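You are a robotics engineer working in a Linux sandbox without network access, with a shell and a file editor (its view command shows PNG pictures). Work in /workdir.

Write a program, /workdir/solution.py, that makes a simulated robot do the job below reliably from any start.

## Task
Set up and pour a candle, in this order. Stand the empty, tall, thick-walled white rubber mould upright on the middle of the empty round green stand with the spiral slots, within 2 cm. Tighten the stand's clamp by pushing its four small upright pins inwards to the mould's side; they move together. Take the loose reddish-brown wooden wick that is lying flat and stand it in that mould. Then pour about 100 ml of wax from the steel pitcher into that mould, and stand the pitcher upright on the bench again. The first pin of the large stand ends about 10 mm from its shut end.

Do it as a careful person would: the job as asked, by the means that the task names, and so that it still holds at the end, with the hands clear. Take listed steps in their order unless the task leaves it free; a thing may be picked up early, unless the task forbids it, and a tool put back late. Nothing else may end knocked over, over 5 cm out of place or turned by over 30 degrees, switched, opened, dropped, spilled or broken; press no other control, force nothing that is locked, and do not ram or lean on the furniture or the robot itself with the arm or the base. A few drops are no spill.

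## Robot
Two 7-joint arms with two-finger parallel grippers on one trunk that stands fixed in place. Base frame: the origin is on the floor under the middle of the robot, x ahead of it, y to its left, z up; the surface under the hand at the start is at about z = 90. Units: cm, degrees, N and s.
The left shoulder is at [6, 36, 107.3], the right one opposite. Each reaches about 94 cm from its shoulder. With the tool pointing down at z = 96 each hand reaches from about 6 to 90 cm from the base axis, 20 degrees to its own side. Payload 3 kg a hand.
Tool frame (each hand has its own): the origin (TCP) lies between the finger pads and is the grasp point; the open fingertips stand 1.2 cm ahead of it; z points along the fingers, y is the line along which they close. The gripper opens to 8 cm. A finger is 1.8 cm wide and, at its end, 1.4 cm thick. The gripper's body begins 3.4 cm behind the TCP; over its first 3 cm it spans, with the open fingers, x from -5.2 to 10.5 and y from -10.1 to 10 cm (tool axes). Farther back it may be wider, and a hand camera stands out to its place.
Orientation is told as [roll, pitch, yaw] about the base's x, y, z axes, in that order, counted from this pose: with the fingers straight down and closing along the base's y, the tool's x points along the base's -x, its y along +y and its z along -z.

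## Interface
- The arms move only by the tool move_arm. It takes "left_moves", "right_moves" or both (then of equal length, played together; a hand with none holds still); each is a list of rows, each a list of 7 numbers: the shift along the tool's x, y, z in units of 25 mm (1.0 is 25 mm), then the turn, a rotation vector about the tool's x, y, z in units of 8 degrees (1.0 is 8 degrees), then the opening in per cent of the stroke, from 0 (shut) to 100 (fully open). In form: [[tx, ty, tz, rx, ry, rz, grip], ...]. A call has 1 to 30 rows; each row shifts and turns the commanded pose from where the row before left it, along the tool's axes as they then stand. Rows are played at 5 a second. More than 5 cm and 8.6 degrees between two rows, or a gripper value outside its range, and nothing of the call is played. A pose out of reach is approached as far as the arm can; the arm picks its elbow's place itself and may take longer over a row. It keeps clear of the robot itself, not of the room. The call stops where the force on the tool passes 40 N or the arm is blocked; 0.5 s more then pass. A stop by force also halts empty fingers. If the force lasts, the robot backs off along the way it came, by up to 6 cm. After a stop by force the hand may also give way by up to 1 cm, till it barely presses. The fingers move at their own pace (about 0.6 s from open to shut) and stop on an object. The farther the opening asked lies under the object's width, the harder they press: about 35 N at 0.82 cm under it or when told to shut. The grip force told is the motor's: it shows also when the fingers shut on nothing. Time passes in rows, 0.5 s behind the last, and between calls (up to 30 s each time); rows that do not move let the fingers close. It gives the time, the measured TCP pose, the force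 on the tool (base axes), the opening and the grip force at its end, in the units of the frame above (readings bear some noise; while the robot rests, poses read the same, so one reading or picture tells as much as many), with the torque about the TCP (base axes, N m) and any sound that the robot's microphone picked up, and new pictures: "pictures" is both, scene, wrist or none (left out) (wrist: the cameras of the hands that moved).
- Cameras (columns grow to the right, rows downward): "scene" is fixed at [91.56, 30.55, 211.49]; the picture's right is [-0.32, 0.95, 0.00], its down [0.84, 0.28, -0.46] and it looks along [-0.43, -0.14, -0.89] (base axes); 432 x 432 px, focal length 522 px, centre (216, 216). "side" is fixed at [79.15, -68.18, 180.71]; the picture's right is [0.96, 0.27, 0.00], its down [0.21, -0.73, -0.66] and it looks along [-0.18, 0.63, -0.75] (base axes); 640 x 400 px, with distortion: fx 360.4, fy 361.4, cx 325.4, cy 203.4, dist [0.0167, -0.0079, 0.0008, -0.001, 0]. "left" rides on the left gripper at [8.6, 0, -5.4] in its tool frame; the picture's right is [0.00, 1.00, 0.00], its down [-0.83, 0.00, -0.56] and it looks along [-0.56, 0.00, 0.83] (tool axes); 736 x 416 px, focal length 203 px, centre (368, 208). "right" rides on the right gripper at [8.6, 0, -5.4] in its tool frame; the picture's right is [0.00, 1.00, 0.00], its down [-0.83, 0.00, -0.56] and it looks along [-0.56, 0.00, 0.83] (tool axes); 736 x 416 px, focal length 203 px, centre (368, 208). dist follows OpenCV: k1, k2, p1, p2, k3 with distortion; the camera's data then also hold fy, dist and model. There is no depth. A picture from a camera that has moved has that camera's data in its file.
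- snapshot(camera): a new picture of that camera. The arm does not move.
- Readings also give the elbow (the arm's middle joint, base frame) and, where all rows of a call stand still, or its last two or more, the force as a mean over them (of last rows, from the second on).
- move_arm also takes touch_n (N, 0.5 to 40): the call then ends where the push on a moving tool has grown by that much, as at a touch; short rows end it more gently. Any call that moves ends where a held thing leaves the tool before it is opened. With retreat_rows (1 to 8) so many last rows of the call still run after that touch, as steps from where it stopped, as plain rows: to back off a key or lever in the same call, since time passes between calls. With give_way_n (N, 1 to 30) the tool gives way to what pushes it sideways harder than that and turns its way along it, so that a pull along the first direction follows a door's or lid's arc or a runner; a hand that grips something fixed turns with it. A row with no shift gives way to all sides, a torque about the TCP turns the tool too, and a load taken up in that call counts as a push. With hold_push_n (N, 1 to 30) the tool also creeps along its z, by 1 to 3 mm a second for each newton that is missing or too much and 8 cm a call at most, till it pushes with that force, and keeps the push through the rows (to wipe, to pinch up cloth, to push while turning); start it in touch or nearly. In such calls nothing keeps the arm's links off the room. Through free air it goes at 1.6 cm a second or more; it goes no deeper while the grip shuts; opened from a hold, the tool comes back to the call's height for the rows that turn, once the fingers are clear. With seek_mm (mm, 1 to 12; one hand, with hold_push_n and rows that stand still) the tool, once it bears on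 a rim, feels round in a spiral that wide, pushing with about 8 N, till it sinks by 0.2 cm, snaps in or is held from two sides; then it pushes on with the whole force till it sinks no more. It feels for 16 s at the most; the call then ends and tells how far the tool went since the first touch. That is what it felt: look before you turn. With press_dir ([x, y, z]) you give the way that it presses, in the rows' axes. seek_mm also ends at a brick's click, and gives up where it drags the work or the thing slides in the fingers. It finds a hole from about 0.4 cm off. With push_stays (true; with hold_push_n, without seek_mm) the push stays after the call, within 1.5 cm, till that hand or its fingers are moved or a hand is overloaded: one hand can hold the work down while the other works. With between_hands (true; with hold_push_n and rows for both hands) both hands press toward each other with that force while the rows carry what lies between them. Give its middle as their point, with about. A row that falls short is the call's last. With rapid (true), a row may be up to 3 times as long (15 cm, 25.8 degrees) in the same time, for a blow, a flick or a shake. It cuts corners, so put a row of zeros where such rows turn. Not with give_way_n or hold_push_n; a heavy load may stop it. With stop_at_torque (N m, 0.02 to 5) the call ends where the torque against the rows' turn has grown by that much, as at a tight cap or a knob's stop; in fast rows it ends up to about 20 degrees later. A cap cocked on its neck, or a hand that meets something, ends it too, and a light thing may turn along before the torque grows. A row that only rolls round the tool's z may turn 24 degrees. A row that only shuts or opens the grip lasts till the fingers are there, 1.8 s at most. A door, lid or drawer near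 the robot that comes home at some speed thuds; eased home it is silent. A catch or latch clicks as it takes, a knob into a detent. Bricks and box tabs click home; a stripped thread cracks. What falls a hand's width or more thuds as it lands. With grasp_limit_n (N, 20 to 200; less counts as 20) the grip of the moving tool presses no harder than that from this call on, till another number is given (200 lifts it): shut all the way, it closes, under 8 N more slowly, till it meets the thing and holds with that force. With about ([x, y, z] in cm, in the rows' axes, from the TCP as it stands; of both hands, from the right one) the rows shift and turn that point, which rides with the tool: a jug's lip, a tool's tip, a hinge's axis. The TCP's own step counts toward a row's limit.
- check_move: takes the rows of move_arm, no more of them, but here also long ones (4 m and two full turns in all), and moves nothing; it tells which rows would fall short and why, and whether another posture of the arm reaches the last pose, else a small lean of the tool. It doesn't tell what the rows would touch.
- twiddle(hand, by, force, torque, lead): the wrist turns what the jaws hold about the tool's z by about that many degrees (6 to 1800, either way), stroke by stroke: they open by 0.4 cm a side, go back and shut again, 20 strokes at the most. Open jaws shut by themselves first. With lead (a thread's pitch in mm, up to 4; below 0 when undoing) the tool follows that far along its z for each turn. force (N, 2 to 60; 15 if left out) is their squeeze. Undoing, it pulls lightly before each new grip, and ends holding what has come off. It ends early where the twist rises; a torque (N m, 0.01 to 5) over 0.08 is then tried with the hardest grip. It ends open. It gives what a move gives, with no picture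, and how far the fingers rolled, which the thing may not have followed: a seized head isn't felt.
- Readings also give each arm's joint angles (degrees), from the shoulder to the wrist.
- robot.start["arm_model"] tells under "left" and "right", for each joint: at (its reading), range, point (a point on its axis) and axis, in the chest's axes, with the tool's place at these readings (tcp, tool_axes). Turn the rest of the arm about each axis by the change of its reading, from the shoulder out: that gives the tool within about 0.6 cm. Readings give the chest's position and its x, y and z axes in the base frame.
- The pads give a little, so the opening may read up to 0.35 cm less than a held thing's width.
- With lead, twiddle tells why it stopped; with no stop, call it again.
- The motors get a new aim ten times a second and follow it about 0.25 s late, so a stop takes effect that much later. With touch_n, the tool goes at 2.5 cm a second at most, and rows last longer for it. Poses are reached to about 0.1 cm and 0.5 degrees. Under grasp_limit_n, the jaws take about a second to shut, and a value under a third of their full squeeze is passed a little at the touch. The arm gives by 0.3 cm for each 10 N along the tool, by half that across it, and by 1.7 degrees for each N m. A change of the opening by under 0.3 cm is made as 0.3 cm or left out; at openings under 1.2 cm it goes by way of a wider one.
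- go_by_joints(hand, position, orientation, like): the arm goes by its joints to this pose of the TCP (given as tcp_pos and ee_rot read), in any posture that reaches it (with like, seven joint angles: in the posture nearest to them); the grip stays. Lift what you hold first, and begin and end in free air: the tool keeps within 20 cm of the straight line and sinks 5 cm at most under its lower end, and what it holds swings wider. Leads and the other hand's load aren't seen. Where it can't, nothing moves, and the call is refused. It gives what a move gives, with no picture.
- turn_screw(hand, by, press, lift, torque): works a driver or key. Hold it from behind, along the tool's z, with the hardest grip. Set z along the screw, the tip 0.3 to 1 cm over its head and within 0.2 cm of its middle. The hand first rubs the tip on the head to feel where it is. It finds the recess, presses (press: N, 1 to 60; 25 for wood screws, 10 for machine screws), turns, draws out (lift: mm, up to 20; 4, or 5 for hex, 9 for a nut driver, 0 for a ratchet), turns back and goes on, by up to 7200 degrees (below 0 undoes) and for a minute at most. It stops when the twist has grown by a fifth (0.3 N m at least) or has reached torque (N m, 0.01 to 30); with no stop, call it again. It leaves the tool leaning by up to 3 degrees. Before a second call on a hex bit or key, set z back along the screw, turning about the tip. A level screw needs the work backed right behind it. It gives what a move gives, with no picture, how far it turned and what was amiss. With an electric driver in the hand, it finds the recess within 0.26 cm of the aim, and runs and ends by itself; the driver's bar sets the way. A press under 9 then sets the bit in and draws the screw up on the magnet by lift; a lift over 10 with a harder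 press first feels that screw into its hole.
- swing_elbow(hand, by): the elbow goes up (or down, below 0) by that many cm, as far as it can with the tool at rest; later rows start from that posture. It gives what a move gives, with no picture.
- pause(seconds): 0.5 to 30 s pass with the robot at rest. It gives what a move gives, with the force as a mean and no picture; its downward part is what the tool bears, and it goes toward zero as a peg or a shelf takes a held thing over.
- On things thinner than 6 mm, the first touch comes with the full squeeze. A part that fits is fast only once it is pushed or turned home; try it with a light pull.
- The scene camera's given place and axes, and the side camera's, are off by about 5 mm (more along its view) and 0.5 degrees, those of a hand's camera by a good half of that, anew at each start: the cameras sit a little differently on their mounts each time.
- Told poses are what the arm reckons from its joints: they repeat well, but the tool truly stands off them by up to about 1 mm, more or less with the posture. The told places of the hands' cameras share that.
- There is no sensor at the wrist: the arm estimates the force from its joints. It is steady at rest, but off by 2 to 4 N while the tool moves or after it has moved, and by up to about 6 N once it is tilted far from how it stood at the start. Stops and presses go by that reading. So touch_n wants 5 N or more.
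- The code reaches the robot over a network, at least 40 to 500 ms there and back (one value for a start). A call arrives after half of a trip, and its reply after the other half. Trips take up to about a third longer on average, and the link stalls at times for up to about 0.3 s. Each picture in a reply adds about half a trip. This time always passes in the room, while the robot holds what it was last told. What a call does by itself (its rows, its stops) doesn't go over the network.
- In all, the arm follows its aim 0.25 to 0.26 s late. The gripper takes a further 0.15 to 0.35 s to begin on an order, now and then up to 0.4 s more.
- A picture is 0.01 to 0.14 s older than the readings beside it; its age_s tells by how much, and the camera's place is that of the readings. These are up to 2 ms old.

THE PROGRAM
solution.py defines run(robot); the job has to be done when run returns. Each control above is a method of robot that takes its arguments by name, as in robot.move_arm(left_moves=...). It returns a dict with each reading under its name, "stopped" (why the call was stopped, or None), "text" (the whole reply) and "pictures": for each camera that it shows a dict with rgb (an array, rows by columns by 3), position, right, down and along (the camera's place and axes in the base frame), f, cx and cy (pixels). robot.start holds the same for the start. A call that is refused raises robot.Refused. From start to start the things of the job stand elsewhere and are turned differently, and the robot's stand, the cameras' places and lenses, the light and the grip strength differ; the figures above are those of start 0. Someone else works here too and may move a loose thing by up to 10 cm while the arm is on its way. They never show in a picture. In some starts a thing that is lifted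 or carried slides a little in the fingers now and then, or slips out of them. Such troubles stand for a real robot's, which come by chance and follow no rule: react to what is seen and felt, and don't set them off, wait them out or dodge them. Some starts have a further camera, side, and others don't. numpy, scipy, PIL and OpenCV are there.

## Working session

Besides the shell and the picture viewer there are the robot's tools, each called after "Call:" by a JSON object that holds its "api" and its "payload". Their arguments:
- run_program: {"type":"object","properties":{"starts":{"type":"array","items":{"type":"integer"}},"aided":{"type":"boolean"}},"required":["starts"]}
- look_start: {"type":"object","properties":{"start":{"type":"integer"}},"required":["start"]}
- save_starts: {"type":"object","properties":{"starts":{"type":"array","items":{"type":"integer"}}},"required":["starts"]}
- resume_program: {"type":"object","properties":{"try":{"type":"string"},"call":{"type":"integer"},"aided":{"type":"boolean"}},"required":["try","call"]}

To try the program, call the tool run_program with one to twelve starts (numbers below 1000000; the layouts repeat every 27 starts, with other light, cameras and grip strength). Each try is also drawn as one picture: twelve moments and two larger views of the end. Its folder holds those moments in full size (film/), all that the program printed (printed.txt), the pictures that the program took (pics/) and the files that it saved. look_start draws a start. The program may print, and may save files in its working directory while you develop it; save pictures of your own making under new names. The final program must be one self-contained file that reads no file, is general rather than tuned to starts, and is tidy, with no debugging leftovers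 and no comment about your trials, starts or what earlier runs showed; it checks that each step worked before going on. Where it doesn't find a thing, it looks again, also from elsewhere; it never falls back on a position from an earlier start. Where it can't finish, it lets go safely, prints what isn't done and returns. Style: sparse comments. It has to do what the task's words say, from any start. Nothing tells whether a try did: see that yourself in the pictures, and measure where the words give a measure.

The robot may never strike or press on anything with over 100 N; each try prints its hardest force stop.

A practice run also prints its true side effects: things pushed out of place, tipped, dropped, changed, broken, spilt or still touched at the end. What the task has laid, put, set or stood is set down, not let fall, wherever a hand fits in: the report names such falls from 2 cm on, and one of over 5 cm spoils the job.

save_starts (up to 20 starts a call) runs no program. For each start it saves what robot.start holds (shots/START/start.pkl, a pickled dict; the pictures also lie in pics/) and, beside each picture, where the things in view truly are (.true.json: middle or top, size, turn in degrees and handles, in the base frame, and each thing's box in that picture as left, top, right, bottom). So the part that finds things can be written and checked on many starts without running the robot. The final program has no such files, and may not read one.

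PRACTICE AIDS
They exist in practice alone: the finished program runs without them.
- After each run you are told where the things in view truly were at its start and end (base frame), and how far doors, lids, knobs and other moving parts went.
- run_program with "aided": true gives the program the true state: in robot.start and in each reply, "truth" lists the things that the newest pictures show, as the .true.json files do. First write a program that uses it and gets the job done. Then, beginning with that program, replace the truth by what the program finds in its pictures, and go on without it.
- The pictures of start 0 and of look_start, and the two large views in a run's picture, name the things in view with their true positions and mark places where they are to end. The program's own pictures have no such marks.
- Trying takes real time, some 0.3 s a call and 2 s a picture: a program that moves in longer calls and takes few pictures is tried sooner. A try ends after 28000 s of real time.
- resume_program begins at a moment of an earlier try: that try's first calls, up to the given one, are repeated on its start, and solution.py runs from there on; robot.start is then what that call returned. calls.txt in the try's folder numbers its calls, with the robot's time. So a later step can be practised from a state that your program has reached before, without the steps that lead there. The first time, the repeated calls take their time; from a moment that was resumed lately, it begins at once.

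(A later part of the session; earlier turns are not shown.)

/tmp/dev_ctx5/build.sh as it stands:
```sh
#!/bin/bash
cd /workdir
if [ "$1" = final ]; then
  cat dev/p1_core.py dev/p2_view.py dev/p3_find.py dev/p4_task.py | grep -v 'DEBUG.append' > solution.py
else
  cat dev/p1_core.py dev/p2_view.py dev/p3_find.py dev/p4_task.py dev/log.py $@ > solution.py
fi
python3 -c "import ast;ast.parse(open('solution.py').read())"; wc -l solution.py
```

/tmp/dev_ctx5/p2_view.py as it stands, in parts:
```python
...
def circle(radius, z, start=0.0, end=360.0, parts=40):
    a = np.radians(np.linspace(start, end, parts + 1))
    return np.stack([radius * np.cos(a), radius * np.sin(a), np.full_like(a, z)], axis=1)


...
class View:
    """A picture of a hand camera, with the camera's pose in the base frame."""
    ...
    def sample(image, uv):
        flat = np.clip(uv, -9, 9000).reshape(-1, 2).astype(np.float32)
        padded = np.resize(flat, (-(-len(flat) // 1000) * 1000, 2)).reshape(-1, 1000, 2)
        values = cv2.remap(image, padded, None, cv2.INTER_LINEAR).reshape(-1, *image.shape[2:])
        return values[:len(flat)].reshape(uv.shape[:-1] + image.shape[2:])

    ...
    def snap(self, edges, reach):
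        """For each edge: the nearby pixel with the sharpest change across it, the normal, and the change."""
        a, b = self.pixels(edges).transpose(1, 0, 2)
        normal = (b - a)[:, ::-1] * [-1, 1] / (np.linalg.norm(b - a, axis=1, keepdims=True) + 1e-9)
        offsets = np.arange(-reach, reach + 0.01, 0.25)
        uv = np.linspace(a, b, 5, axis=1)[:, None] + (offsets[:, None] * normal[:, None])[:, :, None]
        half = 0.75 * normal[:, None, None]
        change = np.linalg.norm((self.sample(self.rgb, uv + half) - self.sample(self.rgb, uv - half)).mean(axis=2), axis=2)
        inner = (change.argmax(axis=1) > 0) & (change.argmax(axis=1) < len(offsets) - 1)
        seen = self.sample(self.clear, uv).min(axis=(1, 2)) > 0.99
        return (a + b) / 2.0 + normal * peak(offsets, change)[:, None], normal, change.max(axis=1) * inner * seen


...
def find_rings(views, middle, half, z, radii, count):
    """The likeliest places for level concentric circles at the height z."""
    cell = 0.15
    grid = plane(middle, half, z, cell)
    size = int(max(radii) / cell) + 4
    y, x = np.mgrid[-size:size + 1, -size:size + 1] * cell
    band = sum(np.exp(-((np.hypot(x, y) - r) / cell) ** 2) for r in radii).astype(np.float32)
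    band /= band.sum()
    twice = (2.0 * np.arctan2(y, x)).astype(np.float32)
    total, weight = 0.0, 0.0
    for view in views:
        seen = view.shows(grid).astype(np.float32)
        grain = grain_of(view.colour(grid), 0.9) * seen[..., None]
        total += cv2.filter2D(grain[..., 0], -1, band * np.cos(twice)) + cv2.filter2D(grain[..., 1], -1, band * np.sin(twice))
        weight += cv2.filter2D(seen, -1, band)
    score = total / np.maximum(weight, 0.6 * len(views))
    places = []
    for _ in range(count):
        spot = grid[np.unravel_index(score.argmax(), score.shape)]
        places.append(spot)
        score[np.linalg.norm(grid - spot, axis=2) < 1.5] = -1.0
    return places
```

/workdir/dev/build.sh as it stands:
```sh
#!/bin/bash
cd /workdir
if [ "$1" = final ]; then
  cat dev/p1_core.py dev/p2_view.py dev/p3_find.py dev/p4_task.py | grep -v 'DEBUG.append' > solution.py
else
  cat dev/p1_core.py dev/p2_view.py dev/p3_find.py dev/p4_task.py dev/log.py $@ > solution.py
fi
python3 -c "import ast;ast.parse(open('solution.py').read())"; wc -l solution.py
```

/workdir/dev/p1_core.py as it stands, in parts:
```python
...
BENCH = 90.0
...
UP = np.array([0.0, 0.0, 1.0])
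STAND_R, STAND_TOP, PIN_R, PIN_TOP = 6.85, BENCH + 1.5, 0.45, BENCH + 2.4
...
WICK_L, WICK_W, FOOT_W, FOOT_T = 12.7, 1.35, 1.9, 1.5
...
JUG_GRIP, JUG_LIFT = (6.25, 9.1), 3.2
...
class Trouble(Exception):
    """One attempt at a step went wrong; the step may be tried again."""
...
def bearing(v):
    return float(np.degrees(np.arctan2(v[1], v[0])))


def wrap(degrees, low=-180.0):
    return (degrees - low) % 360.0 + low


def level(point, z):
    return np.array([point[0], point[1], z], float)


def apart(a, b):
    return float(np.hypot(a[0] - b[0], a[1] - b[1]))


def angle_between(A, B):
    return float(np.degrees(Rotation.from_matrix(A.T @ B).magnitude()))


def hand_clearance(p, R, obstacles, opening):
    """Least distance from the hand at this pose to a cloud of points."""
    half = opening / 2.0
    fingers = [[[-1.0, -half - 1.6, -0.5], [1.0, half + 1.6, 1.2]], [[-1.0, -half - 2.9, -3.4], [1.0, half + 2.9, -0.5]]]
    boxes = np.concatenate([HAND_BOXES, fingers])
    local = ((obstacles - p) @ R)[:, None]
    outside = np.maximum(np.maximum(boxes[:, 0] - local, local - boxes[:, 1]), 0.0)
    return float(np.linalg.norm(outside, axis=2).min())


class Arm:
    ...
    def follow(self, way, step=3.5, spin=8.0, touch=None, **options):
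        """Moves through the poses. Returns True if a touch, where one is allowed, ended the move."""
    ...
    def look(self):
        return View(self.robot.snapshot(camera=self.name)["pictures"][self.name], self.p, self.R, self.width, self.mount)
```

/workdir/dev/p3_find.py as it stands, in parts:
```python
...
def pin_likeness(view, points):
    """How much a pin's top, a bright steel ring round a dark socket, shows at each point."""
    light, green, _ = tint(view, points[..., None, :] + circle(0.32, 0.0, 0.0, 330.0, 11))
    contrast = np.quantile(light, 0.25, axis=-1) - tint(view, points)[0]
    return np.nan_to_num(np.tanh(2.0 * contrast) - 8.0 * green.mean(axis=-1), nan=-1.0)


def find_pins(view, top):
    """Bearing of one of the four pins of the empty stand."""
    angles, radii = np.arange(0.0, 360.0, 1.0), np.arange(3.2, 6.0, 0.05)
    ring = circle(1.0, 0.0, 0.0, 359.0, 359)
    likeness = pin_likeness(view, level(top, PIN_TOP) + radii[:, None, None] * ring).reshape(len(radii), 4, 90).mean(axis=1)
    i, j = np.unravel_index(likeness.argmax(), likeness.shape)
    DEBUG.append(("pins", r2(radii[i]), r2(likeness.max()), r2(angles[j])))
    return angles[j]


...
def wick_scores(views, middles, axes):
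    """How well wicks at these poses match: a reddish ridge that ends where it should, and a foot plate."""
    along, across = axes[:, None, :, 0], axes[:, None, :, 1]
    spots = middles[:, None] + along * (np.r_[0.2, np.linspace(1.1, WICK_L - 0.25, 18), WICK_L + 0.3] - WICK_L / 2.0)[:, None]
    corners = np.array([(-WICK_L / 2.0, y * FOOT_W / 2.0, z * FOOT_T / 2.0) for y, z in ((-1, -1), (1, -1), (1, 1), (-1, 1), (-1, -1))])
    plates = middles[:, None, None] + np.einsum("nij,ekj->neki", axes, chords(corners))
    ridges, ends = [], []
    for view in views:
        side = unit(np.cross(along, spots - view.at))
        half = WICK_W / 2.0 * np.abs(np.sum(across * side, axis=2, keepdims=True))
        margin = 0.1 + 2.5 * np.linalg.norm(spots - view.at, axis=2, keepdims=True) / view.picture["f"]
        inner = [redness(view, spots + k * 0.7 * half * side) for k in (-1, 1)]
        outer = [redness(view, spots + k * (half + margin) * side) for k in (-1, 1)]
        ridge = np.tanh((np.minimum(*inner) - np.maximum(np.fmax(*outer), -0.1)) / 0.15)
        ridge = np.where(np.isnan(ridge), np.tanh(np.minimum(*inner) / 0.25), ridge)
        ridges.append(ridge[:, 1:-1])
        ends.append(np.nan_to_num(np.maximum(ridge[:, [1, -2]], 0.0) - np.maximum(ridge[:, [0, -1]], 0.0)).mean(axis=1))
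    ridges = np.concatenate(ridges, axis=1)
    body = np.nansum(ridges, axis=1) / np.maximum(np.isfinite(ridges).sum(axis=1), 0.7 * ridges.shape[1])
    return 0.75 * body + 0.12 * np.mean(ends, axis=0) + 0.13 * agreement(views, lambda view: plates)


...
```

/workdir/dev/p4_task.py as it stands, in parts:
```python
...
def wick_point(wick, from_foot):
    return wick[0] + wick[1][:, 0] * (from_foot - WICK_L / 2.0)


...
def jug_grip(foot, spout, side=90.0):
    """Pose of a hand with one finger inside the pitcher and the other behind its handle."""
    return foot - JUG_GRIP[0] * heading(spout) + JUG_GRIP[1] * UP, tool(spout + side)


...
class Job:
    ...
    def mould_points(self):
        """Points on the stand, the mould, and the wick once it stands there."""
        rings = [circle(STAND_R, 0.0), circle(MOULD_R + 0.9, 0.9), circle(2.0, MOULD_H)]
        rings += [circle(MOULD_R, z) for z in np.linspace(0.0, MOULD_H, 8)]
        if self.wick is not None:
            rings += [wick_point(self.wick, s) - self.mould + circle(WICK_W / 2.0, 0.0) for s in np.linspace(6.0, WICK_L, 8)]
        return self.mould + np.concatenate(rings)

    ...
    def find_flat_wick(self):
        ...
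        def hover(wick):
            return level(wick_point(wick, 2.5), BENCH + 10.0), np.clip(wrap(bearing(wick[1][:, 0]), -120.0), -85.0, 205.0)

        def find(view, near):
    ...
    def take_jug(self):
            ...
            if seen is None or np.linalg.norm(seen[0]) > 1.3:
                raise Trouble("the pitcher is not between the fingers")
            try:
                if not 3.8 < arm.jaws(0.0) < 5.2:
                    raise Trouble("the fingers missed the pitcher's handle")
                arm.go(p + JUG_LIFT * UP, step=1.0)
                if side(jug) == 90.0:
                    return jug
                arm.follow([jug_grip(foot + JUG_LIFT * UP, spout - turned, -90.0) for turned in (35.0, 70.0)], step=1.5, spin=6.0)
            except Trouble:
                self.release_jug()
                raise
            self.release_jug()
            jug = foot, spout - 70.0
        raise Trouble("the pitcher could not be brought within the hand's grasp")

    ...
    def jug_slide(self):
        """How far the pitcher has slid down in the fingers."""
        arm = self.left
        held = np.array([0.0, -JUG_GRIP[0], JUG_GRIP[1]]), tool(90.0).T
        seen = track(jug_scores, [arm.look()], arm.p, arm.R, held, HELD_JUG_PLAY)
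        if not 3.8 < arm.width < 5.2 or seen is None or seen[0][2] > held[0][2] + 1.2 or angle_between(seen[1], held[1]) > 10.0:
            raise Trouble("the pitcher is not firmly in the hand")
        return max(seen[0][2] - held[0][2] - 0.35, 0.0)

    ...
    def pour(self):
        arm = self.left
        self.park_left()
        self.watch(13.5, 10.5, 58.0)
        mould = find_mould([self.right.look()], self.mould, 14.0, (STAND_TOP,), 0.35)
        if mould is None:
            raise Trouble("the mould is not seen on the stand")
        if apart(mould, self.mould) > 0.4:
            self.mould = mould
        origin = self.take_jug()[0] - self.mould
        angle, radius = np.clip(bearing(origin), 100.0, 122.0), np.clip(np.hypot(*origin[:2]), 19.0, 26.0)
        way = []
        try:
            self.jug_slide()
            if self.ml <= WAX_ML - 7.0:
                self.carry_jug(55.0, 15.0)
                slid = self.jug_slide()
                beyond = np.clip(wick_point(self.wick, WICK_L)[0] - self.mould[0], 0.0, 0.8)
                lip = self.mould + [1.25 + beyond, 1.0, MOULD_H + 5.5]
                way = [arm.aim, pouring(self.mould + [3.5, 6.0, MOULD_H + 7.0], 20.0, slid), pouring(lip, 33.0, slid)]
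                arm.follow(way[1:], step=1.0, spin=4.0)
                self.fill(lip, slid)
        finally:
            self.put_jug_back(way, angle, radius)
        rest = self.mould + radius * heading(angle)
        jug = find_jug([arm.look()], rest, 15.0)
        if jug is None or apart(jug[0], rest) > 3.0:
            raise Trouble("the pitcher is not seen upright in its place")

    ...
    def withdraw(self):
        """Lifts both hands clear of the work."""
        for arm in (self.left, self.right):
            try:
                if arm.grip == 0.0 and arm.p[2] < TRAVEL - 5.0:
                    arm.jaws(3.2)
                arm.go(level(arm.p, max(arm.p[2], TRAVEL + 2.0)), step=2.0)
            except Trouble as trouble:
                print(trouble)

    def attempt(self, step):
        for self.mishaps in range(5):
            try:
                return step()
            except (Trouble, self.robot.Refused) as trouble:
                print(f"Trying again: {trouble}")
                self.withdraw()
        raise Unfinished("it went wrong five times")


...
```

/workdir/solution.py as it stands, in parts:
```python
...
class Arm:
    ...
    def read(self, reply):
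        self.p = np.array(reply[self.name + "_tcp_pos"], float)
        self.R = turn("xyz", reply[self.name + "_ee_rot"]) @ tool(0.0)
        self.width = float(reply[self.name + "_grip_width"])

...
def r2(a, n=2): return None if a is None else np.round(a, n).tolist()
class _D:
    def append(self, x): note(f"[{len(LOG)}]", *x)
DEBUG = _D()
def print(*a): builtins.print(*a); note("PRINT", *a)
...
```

```bash
cd /workdir; for d in runs/033_*; do echo == $d; grep -E "PRINT|FAULT|NEAR|stop" $d/dev.txt | cut -c1-220; done
```

```text
== runs/033_start12
PRINT again: the mould's wall is not between the fingers
[14] stop right _ff [54.99, 1.13, 96.65] [0.3, 0.2, -2.7]  5 (right hand): the force on the tool changed by as much as was asked; the 
PRINT hand_over [45.0, -2.7, 90.4] [-0.0, 1.0, -0.05] true ([45.0, -2.6, 90.4], 0.0, 93)
FAULT wick_left 1/16 ([43.8, -18.2, 90.4], 103.0, 93) width 0.0
PRINT again: the wick is not in the left hand
PRINT hand_over [43.7, -18.2, 90.1] [-0.97, -0.23, -0.05] true ([43.8, -18.2, 90.4], 103.0, 93)
FAULT wick_right 3/3 ([43.8, -18.1, 90.4], 104.0, 93) width 0.0
[27] stop right _ff [51.01, -11.04, 91.25] [3.4, 2.0, 1.1]  9 (right hand): the force on the tool changed by as much as was asked; the 
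PRINT again: injected slip
PRINT hand_over [43.7, -18.1, 90.2] [-0.97, -0.24, -0.06] true ([43.8, -18.1, 90.4], 104.0, 93)
FAULT wick_right 15/19 ([52.7, -8.5, 90.4], 143.0, 93) width 0.0
[32] stop right _ff [50.9, -11.03, 91.92] [-0.7, 2.4, 2.3]  25 (right hand): the force on the tool changed by as much as was asked; the
PRINT again: injected slip
PRINT hand_over [52.2, -8.5, 90.3] [0.61, 0.79, -0.05] true ([52.2, -8.5, 90.4], 142.0, 93)
FAULT wick_left 9/16 ([50.8, -6.9, 96.4], -180.0, 0) width 0.0
PRINT again: the wick is not in the left hand
PRINT take_by_tip [50.7, -6.8, 96.3] [-0.0, -0.0, 1.0] true ([50.8, -6.9, 96.3], -180.0, 0)
FAULT wick_left 2/14 ([50.7, -6.9, 96.3], 162.0, 0) width 0.0
PRINT again: the wick is not in the left hand
PRINT take_by_tip [50.7, -6.8, 96.5] [-0.01, -0.0, 1.0] true ([50.7, -6.9, 96.3], 162.0, 0)
[53] stop left _ff [54.78, 4.85, 104.51] [0.4, 0.5, 1.3]  7 (left hand): the force on the tool changed by as much as was asked; the c
PRINT Done; about 0 ml poured.
== runs/033_start21
[11] stop right _ff [55.0, -3.86, 96.54] [-0.5, 0.0, -1.2]  5 (right hand): the force on the tool changed by as much as was asked; the 
PRINT hand_over [45.0, -7.9, 90.4] [0.0, 1.0, -0.05] true ([45.0, -7.6, 90.4], 0.0, 93)
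FAULT wick_right 3/3 ([45.1, -7.6, 90.4], 1.0, 93) width 0.0
[15] stop right _ff [51.05, -15.99, 91.24] [-1.0, 0.6, 0.2]  9 (right hand): the force on the tool changed by as much as was asked; the 
PRINT again: injected slip
PRINT hand_over [45.0, -7.6, 90.3] [-0.02, 1.0, -0.04] true ([45.1, -7.6, 90.4], 1.0, 93)
FAULT wick_right 4/11 ([48.4, -8.6, 91.2], -31.0, 86) width 0.02
[20] stop right _ff [50.99, -15.97, 91.24] [-0.5, 0.3, -0.4]  25 (right hand): the force on the tool changed by as much as was asked; the
PRINT again: injected slip
PRINT hand_over [48.3, -8.8, 91.1] [0.52, 0.85, 0.09] true ([48.4, -8.6, 91.2], -31.0, 86)
FAULT wick_left 7/14 ([45.7, -3.4, 90.4], 27.0, 93) width 0.0
PRINT again: the wick is not in the left hand
PRINT drag_wick [45.7, -3.5, 90.5] [-0.45, 0.89, -0.03] true ([45.7, -3.4, 90.4], 27.0, 93)
[34] stop right _ff [47.54, -7.2, 92.08] [-0.9, 1.4, 0.7]  7 (right hand): the force on the tool changed by as much as was asked; the 
PRINT hand_over [41.5, -7.5, 90.5] [-0.44, 0.9, -0.04] true ([41.5, -7.4, 90.4], 26.0, 93)
FAULT wick_left 8/15 ([53.6, -20.5, 90.4], 27.0, 93) width 0.0
PRINT again: the wick is not in the left hand
PRINT hand_over [53.5, -20.5, 90.4] [0.46, -0.89, -0.05] true ([53.6, -20.5, 90.4], 27.0, 93)
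FAULT wick_left 4/14 ([50.9, -26.2, 90.8], 78.0, 91) width 0.0
PRINT again: the wick is not in the left hand
PRINT hand_over [50.8, -26.4, 90.7] [-0.2, -0.98, -0.02] true ([50.9, -26.2, 90.8], 78.0, 91)
[61] stop left _ff [54.87, 0.01, 104.25] [0.7, 1.0, 2.6]  7 (left hand): the force on the tool changed by as much as was asked; the c
PRINT Done; about 0 ml poured.
== runs/033_start32
[11] stop right _ff [55.02, 1.12, 96.52] [0.6, 0.4, -1.1]  5 (right hand): the force on the tool changed by as much as was asked; the 
[12] stop right _ff [55.13, 1.09, 96.5] [1.0, -0.3, 0.6]  4 (right hand): the force on the tool changed by as much as was asked; the 
[13] stop right _ff [55.05, 1.23, 96.5] [0.6, -0.1, 0.6]  4 (right hand): the force on the tool changed by as much as was asked; the 
PRINT hand_over [45.0, -2.7, 90.4] [0.01, 1.0, -0.05] true ([45.0, -2.6, 90.4], 0.0, 93)
FAULT wick_right 2/3 ([45.2, -2.7, 90.4], -2.0, 93) width 0.0
[17] stop right _ff [51.1, -11.03, 91.2] [-1.8, 0.3, 0.5]  8 (right hand): the force on the tool changed by as much as was asked; the 
PRINT again: injected slip
PRINT hand_over [45.3, -2.9, 90.4] [0.04, 1.0, -0.07] true ([45.2, -2.7, 90.4], -2.0, 93)
FAULT wick_right 3/3 ([44.6, -2.8, 90.8], -96.0, 91) width 0.0
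[22] stop right _ff [51.04, -11.02, 91.24] [-0.5, 0.6, 0.3]  9 (right hand): the force on the tool changed by as much as was asked; the 
PRINT again: injected slip
PRINT hand_over [44.6, -3.1, 90.8] [0.11, 0.99, -0.03] true ([44.6, -2.8, 90.8], -96.0, 91)
FAULT wick_left 4/14 ([44.2, -16.5, 90.4], 136.0, 93) width 0.0
PRINT again: the wick is not in the left hand
PRINT hand_over [44.2, -16.5, 90.5] [-0.7, -0.71, -0.05] true ([44.2, -16.5, 90.4], 136.0, 93)
FAULT wick_left 3/16 ([58.5, -7.1, 90.8], -146.0, 91) width 0.0
PRINT again: the wick is not in the left hand
PRINT hand_over [58.4, -7.3, 90.9] [0.83, 0.56, -0.02] true ([58.5, -7.1, 90.8], -146.0, 91)
FAULT wick_left 12/14 ([57.1, 6.8, 97.7], 138.0, 36) width 0.0
PRINT again: the wick is not in the left hand
PRINT take_by_tip [57.2, 6.7, 98.0] [0.39, 0.43, 0.81] true ([57.1, 6.8, 97.7], 138.0, 36)
[55] stop left _ff [55.18, 5.02, 104.27] [0.4, -3.2, 0.5]  7 (left hand): the force on the tool changed by as much as was asked; the c
PRINT Done; about 0 ml poured.
```

```bash
cd /workdir; dev/build.sh final; cat > /tmp/lint.py <<'E'
import ast, collections, re
src=open('/workdir/solution.py').read(); t=ast.parse(src)
loads=collections.Counter(n.id for n in ast.walk(t) if isinstance(n,ast.Name) and isinstance(n.ctx,ast.Load))
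attrs=collections.Counter(n.attr for n in ast.walk(t) if isinstance(n,ast.Attribute) and isinstance(n.ctx,ast.Load))
for n in t.body:
    if isinstance(n,(ast.FunctionDef,ast.ClassDef)) and not loads[n.name] and n.name!='run': print('unused def',n.name)
    if isinstance(n,ast.Assign):
        for m in ast.walk(n):
            if isinstance(m,ast.Name) and isinstance(m.ctx,ast.Store) and not loads[m.id]: print('unused const',m.id)
    if isinstance(n,(ast.Import,ast.ImportFrom)):
        for a in n.names:
            if not loads[(a.asname or a.name)]: print('unused import',a.name)
    if isinstance(n,ast.ClassDef):
        for f in n.body:
            if isinstance(f,ast.FunctionDef) and not attrs[f.name] and not f.name.startswith('__'): print('unused method',f.name)
for n in ast.walk(t):
    if isinstance(n,ast.Attribute) and isinstance(n.ctx,ast.Store) and not attrs[n.attr]: print('unused attr',n.attr,n.lineno)
    if isinstance(n,ast.FunctionDef):
        L={m.id for m in ast.walk(n) if isinstance(m,ast.Name) and isinstance(m.ctx,ast.Load)}
        S={m.id for m in ast.walk(n) if isinstance(m,ast.Name) and isinstance(m.ctx,ast.Store)}|{a.arg for a in n.args.args}
        for v in S-L-{'_','self'}: print('unused local',n.name,v)
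import builtins
defined={n.id for n in ast.walk(t) if isinstance(n,ast.Name) and isinstance(n.ctx,ast.Store)}|{n.name for n in ast.walk(t) if isinstance(n,(ast.FunctionDef,ast.ClassDef,ast.ExceptHandler))}|{a.arg for n in ast.walk(t) if isinstance(n,ast.arguments) for a in n.args+n.kwonlyargs+[x for x in (n.vararg,n.kwarg) if x]}|{(a.asname or a.name) for n in ast.walk(t) if isinstance(n,(ast.Import,ast.ImportFrom)) for a in n.names}
print('undefined',[k for k in loads if k not in defined and not hasattr(builtins,k)])
for i,l in enumerate(src.split('\n'),1):
    if len(l)>120: print('long',i,len(l),l.strip()[:90])
E
python3 /tmp/lint.py; grep -n "#" solution.py; cat runs/032_*/printed.txt | sort | uniq -c
```

```text
1310 solution.py
unused local sage light
unused local find_pins i
undefined []
long 91 121 fingers = [[[-1.0, -half - 1.6, -0.5], [1.0, half + 1.6, 1.2]], [[-1.0, -half - 2.9, -3.4]
long 197 121 return View(self.robot.snapshot(camera=self.name)["pictures"][self.name], self.p, self.R, 
long 308 123 change = np.linalg.norm((self.sample(self.rgb, uv + half) - self.sample(self.rgb, uv - hal
long 448 126 total += cv2.filter2D(grain[..., 0], -1, band * np.cos(twice)) + cv2.filter2D(grain[..., 1
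long 587 124 likeness = pin_likeness(view, level(top, PIN_TOP) + radii[:, None, None] * ring).reshape(l
long 613 126 spots = middles[:, None] + along * (np.r_[0.2, np.linspace(1.1, WICK_L - 0.25, 18), WICK_L
long 614 136 corners = np.array([(-WICK_L / 2.0, y * FOOT_W / 2.0, z * FOOT_T / 2.0) for y, z in ((-1, 
long 931 125 rings += [wick_point(self.wick, s) - self.mould + circle(WICK_W / 2.0, 0.0) for s in np.li
long 949 122 return level(wick_point(wick, 2.5), BENCH + 10.0), np.clip(wrap(bearing(wick[1][:, 0]), -1
long 1163 130 arm.follow([jug_grip(foot + JUG_LIFT * UP, spout - turned, -90.0) for turned in (35.0, 70.
long 1184 128 if not 3.8 < arm.width < 5.2 or seen is None or seen[0][2] > held[0][2] + 1.2 or angle_bet
24:# How far a thing is expected to stray from its pose: three shifts, three turns.
28:# Where each search begins and where the hands meet, counted from the stand.
149:        # Rows count from the commanded pose, so a part of the tracking error is fed back into it.
      3 Done; about 100 ml poured.
      2 Done; about 101 ml poured.
      2 Done; about 103 ml poured.
      2 Done; about 104 ml poured.
      1 Done; about 98 ml poured.
```

```bash
cd /workdir; cp -r dev dev_backup_ctx6; python3 - <<'E'
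def sub(f, a, b):
    s=open(f).read(); assert s.count(a)==1,(f,a,s.count(a)); open(f,'w').write(s.replace(a,b))
f='dev/p1_core.py'
sub(f,'''    fingers = [[[-1.0, -half - 1.6, -0.5], [1.0, half + 1.6, 1.2]], [[-1.0, -half - 2.9, -3.4], [1.0, half + 2.9, -0.5]]]
''','''    fingers = [[[-1.0, -half - 1.6, -0.5], [1.0, half + 1.6, 1.2]],
               [[-1.0, -half - 2.9, -3.4], [1.0, half + 2.9, -0.5]]]
''')
sub(f,'''        return View(self.robot.snapshot(camera=self.name)["pictures"][self.name], self.p, self.R, self.width, self.mount)
''','''        picture = self.robot.snapshot(camera=self.name)["pictures"][self.name]
        return View(picture, self.p, self.R, self.width, self.mount)
''')
f='dev/p2_view.py'
sub(f,'''        change = np.linalg.norm((self.sample(self.rgb, uv + half) - self.sample(self.rgb, uv - half)).mean(axis=2), axis=2)
''','''        step = self.sample(self.rgb, uv + half) - self.sample(self.rgb, uv - half)
        change = np.linalg.norm(step.mean(axis=2), axis=2)
''')
sub(f,'''        total += cv2.filter2D(grain[..., 0], -1, band * np.cos(twice)) + cv2.filter2D(grain[..., 1], -1, band * np.sin(twice))
''','''        total += cv2.filter2D(grain[..., 0], -1, band * np.cos(twice))
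        total += cv2.filter2D(grain[..., 1], -1, band * np.sin(twice))
''')
f='dev/p3_find.py'
sub(f,'''    angles, radii = np.arange(0.0, 360.0, 1.0), np.arange(3.2, 6.0, 0.05)
    ring = circle(1.0, 0.0, 0.0, 359.0, 359)
    likeness = pin_likeness(view, level(top, PIN_TOP) + radii[:, None, None] * ring).reshape(len(radii), 4, 90).mean(axis=1)
    i, j = np.unravel_index(likeness.argmax(), likeness.shape)
    DEBUG.append(("pins", r2(radii[i]), r2(likeness.max()), r2(angles[j])))
    return angles[j]
''','''    rings = np.arange(3.2, 6.0, 0.05)[:, None, None] * circle(1.0, 0.0, 0.0, 359.0, 359)
    likeness = pin_likeness(view, level(top, PIN_TOP) + rings).reshape(len(rings), 4, 90).mean(axis=1)
    DEBUG.append(("pins", r2(likeness.max()), float(likeness.max(axis=0).argmax())))
    return float(likeness.max(axis=0).argmax())
''')
sub(f,'''    spots = middles[:, None] + along * (np.r_[0.2, np.linspace(1.1, WICK_L - 0.25, 18), WICK_L + 0.3] - WICK_L / 2.0)[:, None]
    corners = np.array([(-WICK_L / 2.0, y * FOOT_W / 2.0, z * FOOT_T / 2.0) for y, z in ((-1, -1), (1, -1), (1, 1), (-1, 1), (-1, -1))])
''','''    from_foot = np.r_[0.2, np.linspace(1.1, WICK_L - 0.25, 18), WICK_L + 0.3]
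    spots = middles[:, None] + along * (from_foot - WICK_L / 2.0)[:, None]
    corners = np.array([(-WICK_L, y * FOOT_W, z * FOOT_T) for y, z in ((-1, -1), (1, -1), (1, 1), (-1, 1), (-1, -1))]) / 2
''')
sub(f,'''    corners = np.array([(-WICK_L, y * FOOT_W, z * FOOT_T) for y, z in ((-1, -1), (1, -1), (1, 1), (-1, 1), (-1, -1))]) / 2
''','''    square = np.array([(-1, -1, -1), (-1, 1, -1), (-1, 1, 1), (-1, -1, 1), (-1, -1, -1)])
    corners = square * [WICK_L, FOOT_W, FOOT_T] / 2.0
''')
f='dev/p4_task.py'
sub(f,'''            rings += [wick_point(self.wick, s) - self.mould + circle(WICK_W / 2.0, 0.0) for s in np.linspace(6.0, WICK_L, 8)]
''','''            spine = [wick_point(self.wick, from_foot) for from_foot in np.linspace(6.0, WICK_L, 8)]
            rings += [point - self.mould + circle(WICK_W / 2.0, 0.0) for point in spine]
''')
sub(f,'''            return level(wick_point(wick, 2.5), BENCH + 10.0), np.clip(wrap(bearing(wick[1][:, 0]), -120.0), -85.0, 205.0)
''','''            yaw = np.clip(wrap(bearing(wick[1][:, 0]), -120.0), -85.0, 205.0)
            return level(wick_point(wick, 2.5), BENCH + 10.0), yaw
''')
sub(f,'''                arm.follow([jug_grip(foot + JUG_LIFT * UP, spout - turned, -90.0) for turned in (35.0, 70.0)], step=1.5, spin=6.0)
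''','''                way = [jug_grip(foot + JUG_LIFT * UP, spout - turned, -90.0) for turned in (35.0, 70.0)]
                arm.follow(way, step=1.5, spin=6.0)
''')
sub(f,'''        if not 3.8 < arm.width < 5.2 or seen is None or seen[0][2] > held[0][2] + 1.2 or angle_between(seen[1], held[1]) > 10.0:
            raise Trouble("the pitcher is not firmly in the hand")
''','''        if not 3.8 < arm.width < 5.2 or seen is None:
            raise Trouble("the pitcher is not in the hand")
        if seen[0][2] > held[0][2] + 1.2 or angle_between(seen[1], held[1]) > 10.0:
            raise Trouble("the pitcher has slid in the fingers")
''')
sub(f,'''        if apart(mould, self.mould) > 0.4:
            self.mould = mould
''','''        if apart(mould, self.mould) > 0.4:
            shift = mould - self.mould
            self.mould, self.stand, self.wick = mould, self.stand + shift, (self.wick[0] + shift, self.wick[1])
''')
sub(f,'''            except Trouble as trouble:
                print(trouble)
''','''            except (Trouble, self.robot.Refused) as trouble:
                print(f"The {arm.name} hand is not clear: {trouble}")
''')
E
dev/build.sh final; python3 /tmp/lint.py; grep -n "DEBUG\|r2(\|open(\|truth" solution.py
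```

```text
1320 solution.py
unused local sage light
undefined []
```

Call:
{"api": "run_program", "payload": {"starts": [44,45,46,47,48,49,50,51,52,53,54,55]}}

```text
start 44: the program ran to its end; ended at 204 s after 164 calls; force stops 0; side effects: none; picture: runs/034_start44/film.png
truly, at the start (base frame, cm): spare candle mould middle [52.6, -21.2, 93.5], turned -5.0 degrees; large centring stand top [50.0, 0.0, 91.5], turned -95.0 degrees; first pin of the large stand middle [50.0, -5.7, 91.9], slid to -0.5 (shut -0.6, open 1.9); spare wooden wick middle [40.0, -7.6, 90.4], turned 0.0 degrees; steel pouring pitcher middle [41.1, 30.3, 96.0], turned -162.0 degrees; bench casting area top [68.5, 0.0, 90.0], turned -90.0 degrees; third pin of the large stand middle [50.0, 5.6, 91.9], slid to -0.5 (shut -0.6, open 1.9); large stand spiral plate middle [50.0, -0.1, 91.2], turned to -14.0 degrees (shut -14.0, open 51.0); fourth pin of the large stand middle [44.4, 0.0, 91.9], slid to -0.5 (shut -0.6, open 1.9); large centring stand middle [50.0, 0.0, 90.4], turned -90.0 degrees; small flat lid mould middle [67.3, 12.0, 90.5], turned -90.0 degrees; flat pot lid middle [66.8, 0.5, 90.3], turned -90.0 degrees; small candle middle [73.8, 19.7, 93.3], turned 10.0 degrees; knobbed disc casting middle [75.6, 3.2, 92.2], turned -66.0 degrees; thank-you card middle [60.5, 27.5, 90.0], turned -96.0 degrees; small finned lid mould middle [75.6, 3.2, 91.7], turned -66.0 degrees
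truly, at the end (base frame, cm): spare candle mould middle [50.0, 0.5, 95.0], turned 109.0 degrees; large centring stand top [50.0, 0.5, 91.5], turned -69.0 degrees; first pin of the large stand middle [50.0, -4.3, 91.9], slid to 0.43 (shut -0.6, open 1.9); spare wooden wick middle [50.0, 0.5, 98.4], turned 0.0 degrees; steel pouring pitcher middle [42.8, 25.2, 96.0], turned -179.0 degrees; bench casting area top [68.5, 0.0, 90.0], turned -90.0 degrees; second pin of the large stand middle [54.7, 0.4, 91.9], slid to 0.43 (shut -0.6, open 1.9); fourth pin of the large stand middle [45.3, 0.5, 91.9], slid to 0.43 (shut -0.6, open 1.9); large stand spiral plate middle [50.0, 0.4, 91.2], turned to 12.0 degrees (shut -14.0, open 51.0); large centring stand middle [50.0, 0.5, 90.4], turned -90.0 degrees; flat disc casting middle [70.2, -10.9, 91.2], turned -90.0 degrees; large flat lid mould middle [70.2, -10.9, 90.7], turned -90.0 degrees; third pin of the large stand middle [50.0, 5.2, 91.9], slid to 0.43 (shut -0.6, open 1.9); flat pot lid middle [66.8, 0.5, 90.3], turned -90.0 degrees; ink pad middle [59.9, 40.5, 90.7], turned -90.0 degrees; thank-you card middle [60.5, 27.5, 90.0], turned -96.0 degrees
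truly, parts that move: first pin of the large stand slides from -6 (shut) to 19 (open) mm: -5 at the start, -5 to 4.4 on the way, 4.3 at the end; third pin of the large stand slides from -6 (shut) to 19 (open) mm: -5 at the start, -5 to 4.4 on the way, 4.3 at the end; large stand spiral plate turns from -14 (shut) to 51 (open) degrees: -14 at the start, -14 to 12.1 on the way, 12 at the end; fourth pin of the large stand slides from -6 (shut) to 19 (open) mm: -5 at the start, -5 to 4.4 on the way, 4.3 at the end; ink pad lid turns from 0 (shut) to 180 (open) degrees: 180 at the start, 180 to 180 on the way, 180 at the end; small spray bottle trigger turns from 0 (shut) to 20 (open) degrees: -0 at the start, -0 to -0 on the way, -0 at the end; second pin of the large stand slides from -6 (shut) to 19 (open) mm: -5 at the start, -5 to 4.4 on the way, 4.3 at the end; vibrating plate slides from -2 (shut) to 5 (open) mm: 0 at the start, 0 to 0 on the way, 0 at the end
Trying again: the mould's wall is not between the fingers
Done; about 106 ml poured.

start 45: the program ran to its end; ended at 190 s after 149 calls; force stops 0; side effects: none; picture: runs/034_start45/film.png
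truly, at the start (base frame, cm): spare candle mould middle [60.0, -19.5, 93.5], turned -83.0 degrees; large centring stand top [55.0, 10.0, 91.5], turned -95.0 degrees; first pin of the large stand middle [55.0, 4.4, 91.9], slid to -0.5 (shut -0.6, open 1.9); spare wooden wick middle [45.0, 2.4, 90.4], turned 0.0 degrees; steel pouring pitcher middle [45.0, 30.4, 96.0], turned 118.0 degrees; bench casting area top [73.5, 10.0, 90.0], turned -90.0 degrees; fourth pin of the large stand middle [49.4, 10.0, 91.9], slid to -0.5 (shut -0.6, open 1.9); large stand spiral plate middle [55.0, 9.9, 91.2], turned to -14.0 degrees (shut -14.0, open 51.0); thank-you card middle [65.5, 37.5, 90.0], turned -96.0 degrees; large centring stand middle [55.0, 10.0, 90.4], turned -90.0 degrees; small flat lid mould middle [72.3, 22.0, 90.5], turned -90.0 degrees; small candle middle [78.8, 29.7, 93.3], turned 10.0 degrees; ink pad middle [64.9, 50.5, 90.7], turned -90.0 degrees; flat pot lid middle [71.8, 10.5, 90.3], turned -90.0 degrees; knobbed disc casting middle [80.6, 13.2, 92.2], turned -65.0 degrees; ink pad lid middle [72.2, 50.5, 90.3], turned to 180.0 degrees (shut 0.0, open 180.0)
truly, at the end (base frame, cm): spare candle mould middle [55.1, 10.3, 95.0], turned 30.0 degrees; large centring stand top [55.1, 10.3, 91.5], turned -68.0 degrees; first pin of the large stand middle [55.1, 5.6, 91.9], slid to 0.45 (shut -0.6, open 1.9); spare wooden wick middle [55.0, 10.3, 98.4], turned 1.0 degrees; steel pouring pitcher middle [45.5, 31.2, 96.0], turned -179.0 degrees; bench casting area top [73.5, 10.0, 90.0], turned -90.0 degrees; fourth pin of the large stand middle [50.4, 10.3, 91.9], slid to 0.45 (shut -0.6, open 1.9); large stand spiral plate middle [55.1, 10.2, 91.2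], turned to 12.6 degrees (shut -14.0, open 51.0); large centring stand middle [55.1, 10.3, 90.4], turned -90.0 degrees; flat disc casting middle [75.2, -0.9, 91.2], turned -90.0 degrees; large flat lid mould middle [75.2, -0.9, 90.7], turned -90.0 degrees; third pin of the large stand middle [55.1, 15.0, 91.9], slid to 0.45 (shut -0.6, open 1.9); flat pot lid middle [71.8, 10.5, 90.3], turned -90.0 degrees; ink pad middle [64.9, 50.5, 90.7], turned -90.0 degrees; thank-you card middle [65.5, 37.5, 90.0], turned -96.0 degrees; large finned lid mould middle [84.3, -11.7, 92.0], turned -98.0 degrees
truly, parts that move: first pin of the large stand slides from -6 (shut) to 19 (open) mm: -5 at the start, -5 to 4.5 on the way, 4.5 at the end; fourth pin of the large stand slides from -6 (shut) to 19 (open) mm: -5 at the start, -5 to 4.5 on the way, 4.5 at the end; large stand spiral plate turns from -14 (shut) to 51 (open) degrees: -14 at the start, -14 to 12.6 on the way, 12.6 at the end; ink pad lid turns from 0 (shut) to 180 (open) degrees: 180 at the start, 180 to 180 on the way, 180 at the end; second pin of the large stand slides from -6 (shut) to 19 (open) mm: -5 at the start, -5 to 4.5 on the way, 4.5 at the end; third pin of the large stand slides from -6 (shut) to 19 (open) mm: -5 at the start, -5 to 4.5 on the way, 4.5 at the end; vibrating plate slides from -2 (shut) to 5 (open) mm: 0 at the start, 0 to 0 on the way, 0 at the end; vibrator switch turns from 0 (shut) to 50 (open) degrees: -0 at the start, -0 to -0 on the way, -0 at the end
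Done; about 103 ml poured.

start 46: the program ran to its end; ended at 253 s after 151 calls; force stops 0; side effects: none; picture: runs/034_start46/film.png
truly, at the start (base frame, cm): spare candle mould middle [69.8, -26.0, 93.5], turned 178.0 degrees; large centring stand top [55.0, 0.0, 91.5], turned -95.0 degrees; first pin of the large stand middle [55.0, -5.7, 91.9], slid to -0.5 (shut -0.6, open 1.9); spare wooden wick middle [45.0, -7.6, 90.4], turned 0.0 degrees; steel pouring pitcher middle [43.1, 29.4, 96.0], turned 177.0 degrees; bench casting area top [73.5, 0.0, 90.0], turned -90.0 degrees; vibrating plate middle [72.0, -56.0, 98.9], slid to 0.0 (shut -0.2, open 0.5); third pin of the large stand middle [55.0, 5.6, 91.9], slid to -0.5 (shut -0.6, open 1.9); thank-you card middle [65.5, 27.5, 90.0], turned -96.0 degrees; large finned lid mould middle [84.3, -21.7, 92.0], turned -98.0 degrees; second pin of the large stand middle [60.6, -0.1, 91.9], slid to -0.5 (shut -0.6, open 1.9); fourth pin of the large stand middle [49.4, 0.0, 91.9], slid to -0.5 (shut -0.6, open 1.9); large stand spiral plate middle [55.0, -0.1, 91.2], turned to -14.0 degrees (shut -14.0, open 51.0); vibrating table middle [72.0, -56.0, 93.5], turned -90.0 degrees; vibrator switch middle [62.5, -57.0, 92.9], turned to -0.0 degrees (shut 0.0, open 50.0); small flat lid mould middle [72.3, 12.0, 90.5], turned -90.0 degrees
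truly, at the end (base frame, cm): spare candle mould middle [55.0, 0.5, 95.0], turned -69.0 degrees; large centring stand top [55.0, 0.5, 91.5], turned -70.0 degrees; first pin of the large stand middle [55.0, -4.2, 91.9], slid to 0.41 (shut -0.6, open 1.9); spare wooden wick middle [55.1, 0.5, 98.4], turned 0.0 degrees; steel pouring pitcher middle [45.7, 24.2, 96.0], turned 179.0 degrees; bench casting area top [73.5, 0.0, 90.0], turned -90.0 degrees; second pin of the large stand middle [59.8, 0.5, 91.9], slid to 0.41 (shut -0.6, open 1.9); fourth pin of the large stand middle [50.3, 0.5, 91.9], slid to 0.41 (shut -0.6, open 1.9); large stand spiral plate middle [55.1, 0.4, 91.2], turned to 11.5 degrees (shut -14.0, open 51.0); large centring stand middle [55.0, 0.5, 90.4], turned -90.0 degrees; flat disc casting middle [75.2, -10.9, 91.2], turned -90.0 degrees; large flat lid mould middle [75.2, -10.9, 90.7], turned -90.0 degrees; third pin of the large stand middle [55.0, 5.2, 91.9], slid to 0.41 (shut -0.6, open 1.9); flat pot lid middle [71.8, 0.5, 90.3], turned -90.0 degrees; ink pad middle [64.9, 40.5, 90.7], turned -90.0 degrees; thank-you card middle [65.5, 27.5, 90.0], turned -96.0 degrees
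truly, parts that move: first pin of the large stand slides from -6 (shut) to 19 (open) mm: -5 at the start, -5 to 4.1 on the way, 4.1 at the end; vibrating plate slides from -2 (shut) to 5 (open) mm: 0 at the start, 0 to 0 on the way, 0 at the end; third pin of the large stand slides from -6 (shut) to 19 (open) mm: -5 at the start, -5 to 4.1 on the way, 4.1 at the end; second pin of the large stand slides from -6 (shut) to 19 (open) mm: -5 at the start, -5 to 4.1 on the way, 4.1 at the end; fourth pin of the large stand slides from -6 (shut) to 19 (open) mm: -5 at the start, -5 to 4.1 on the way, 4.1 at the end; large stand spiral plate turns from -14 (shut) to 51 (open) degrees: -14 at the start, -14 to 11.5 on the way, 11.5 at the end; vibrator switch turns from 0 (shut) to 50 (open) degrees: -0 at the start, -0 to -0 on the way, -0 at the end; ink pad lid turns from 0 (shut) to 180 (open) degrees: 180 at the start, 180 to 180 on the way, 180 at the end
Done; about 100 ml poured.

start 47: the program ran to its end; ended at 241 s after 153 calls; force stops 0; side effects: none; picture: runs/034_start47/film.png
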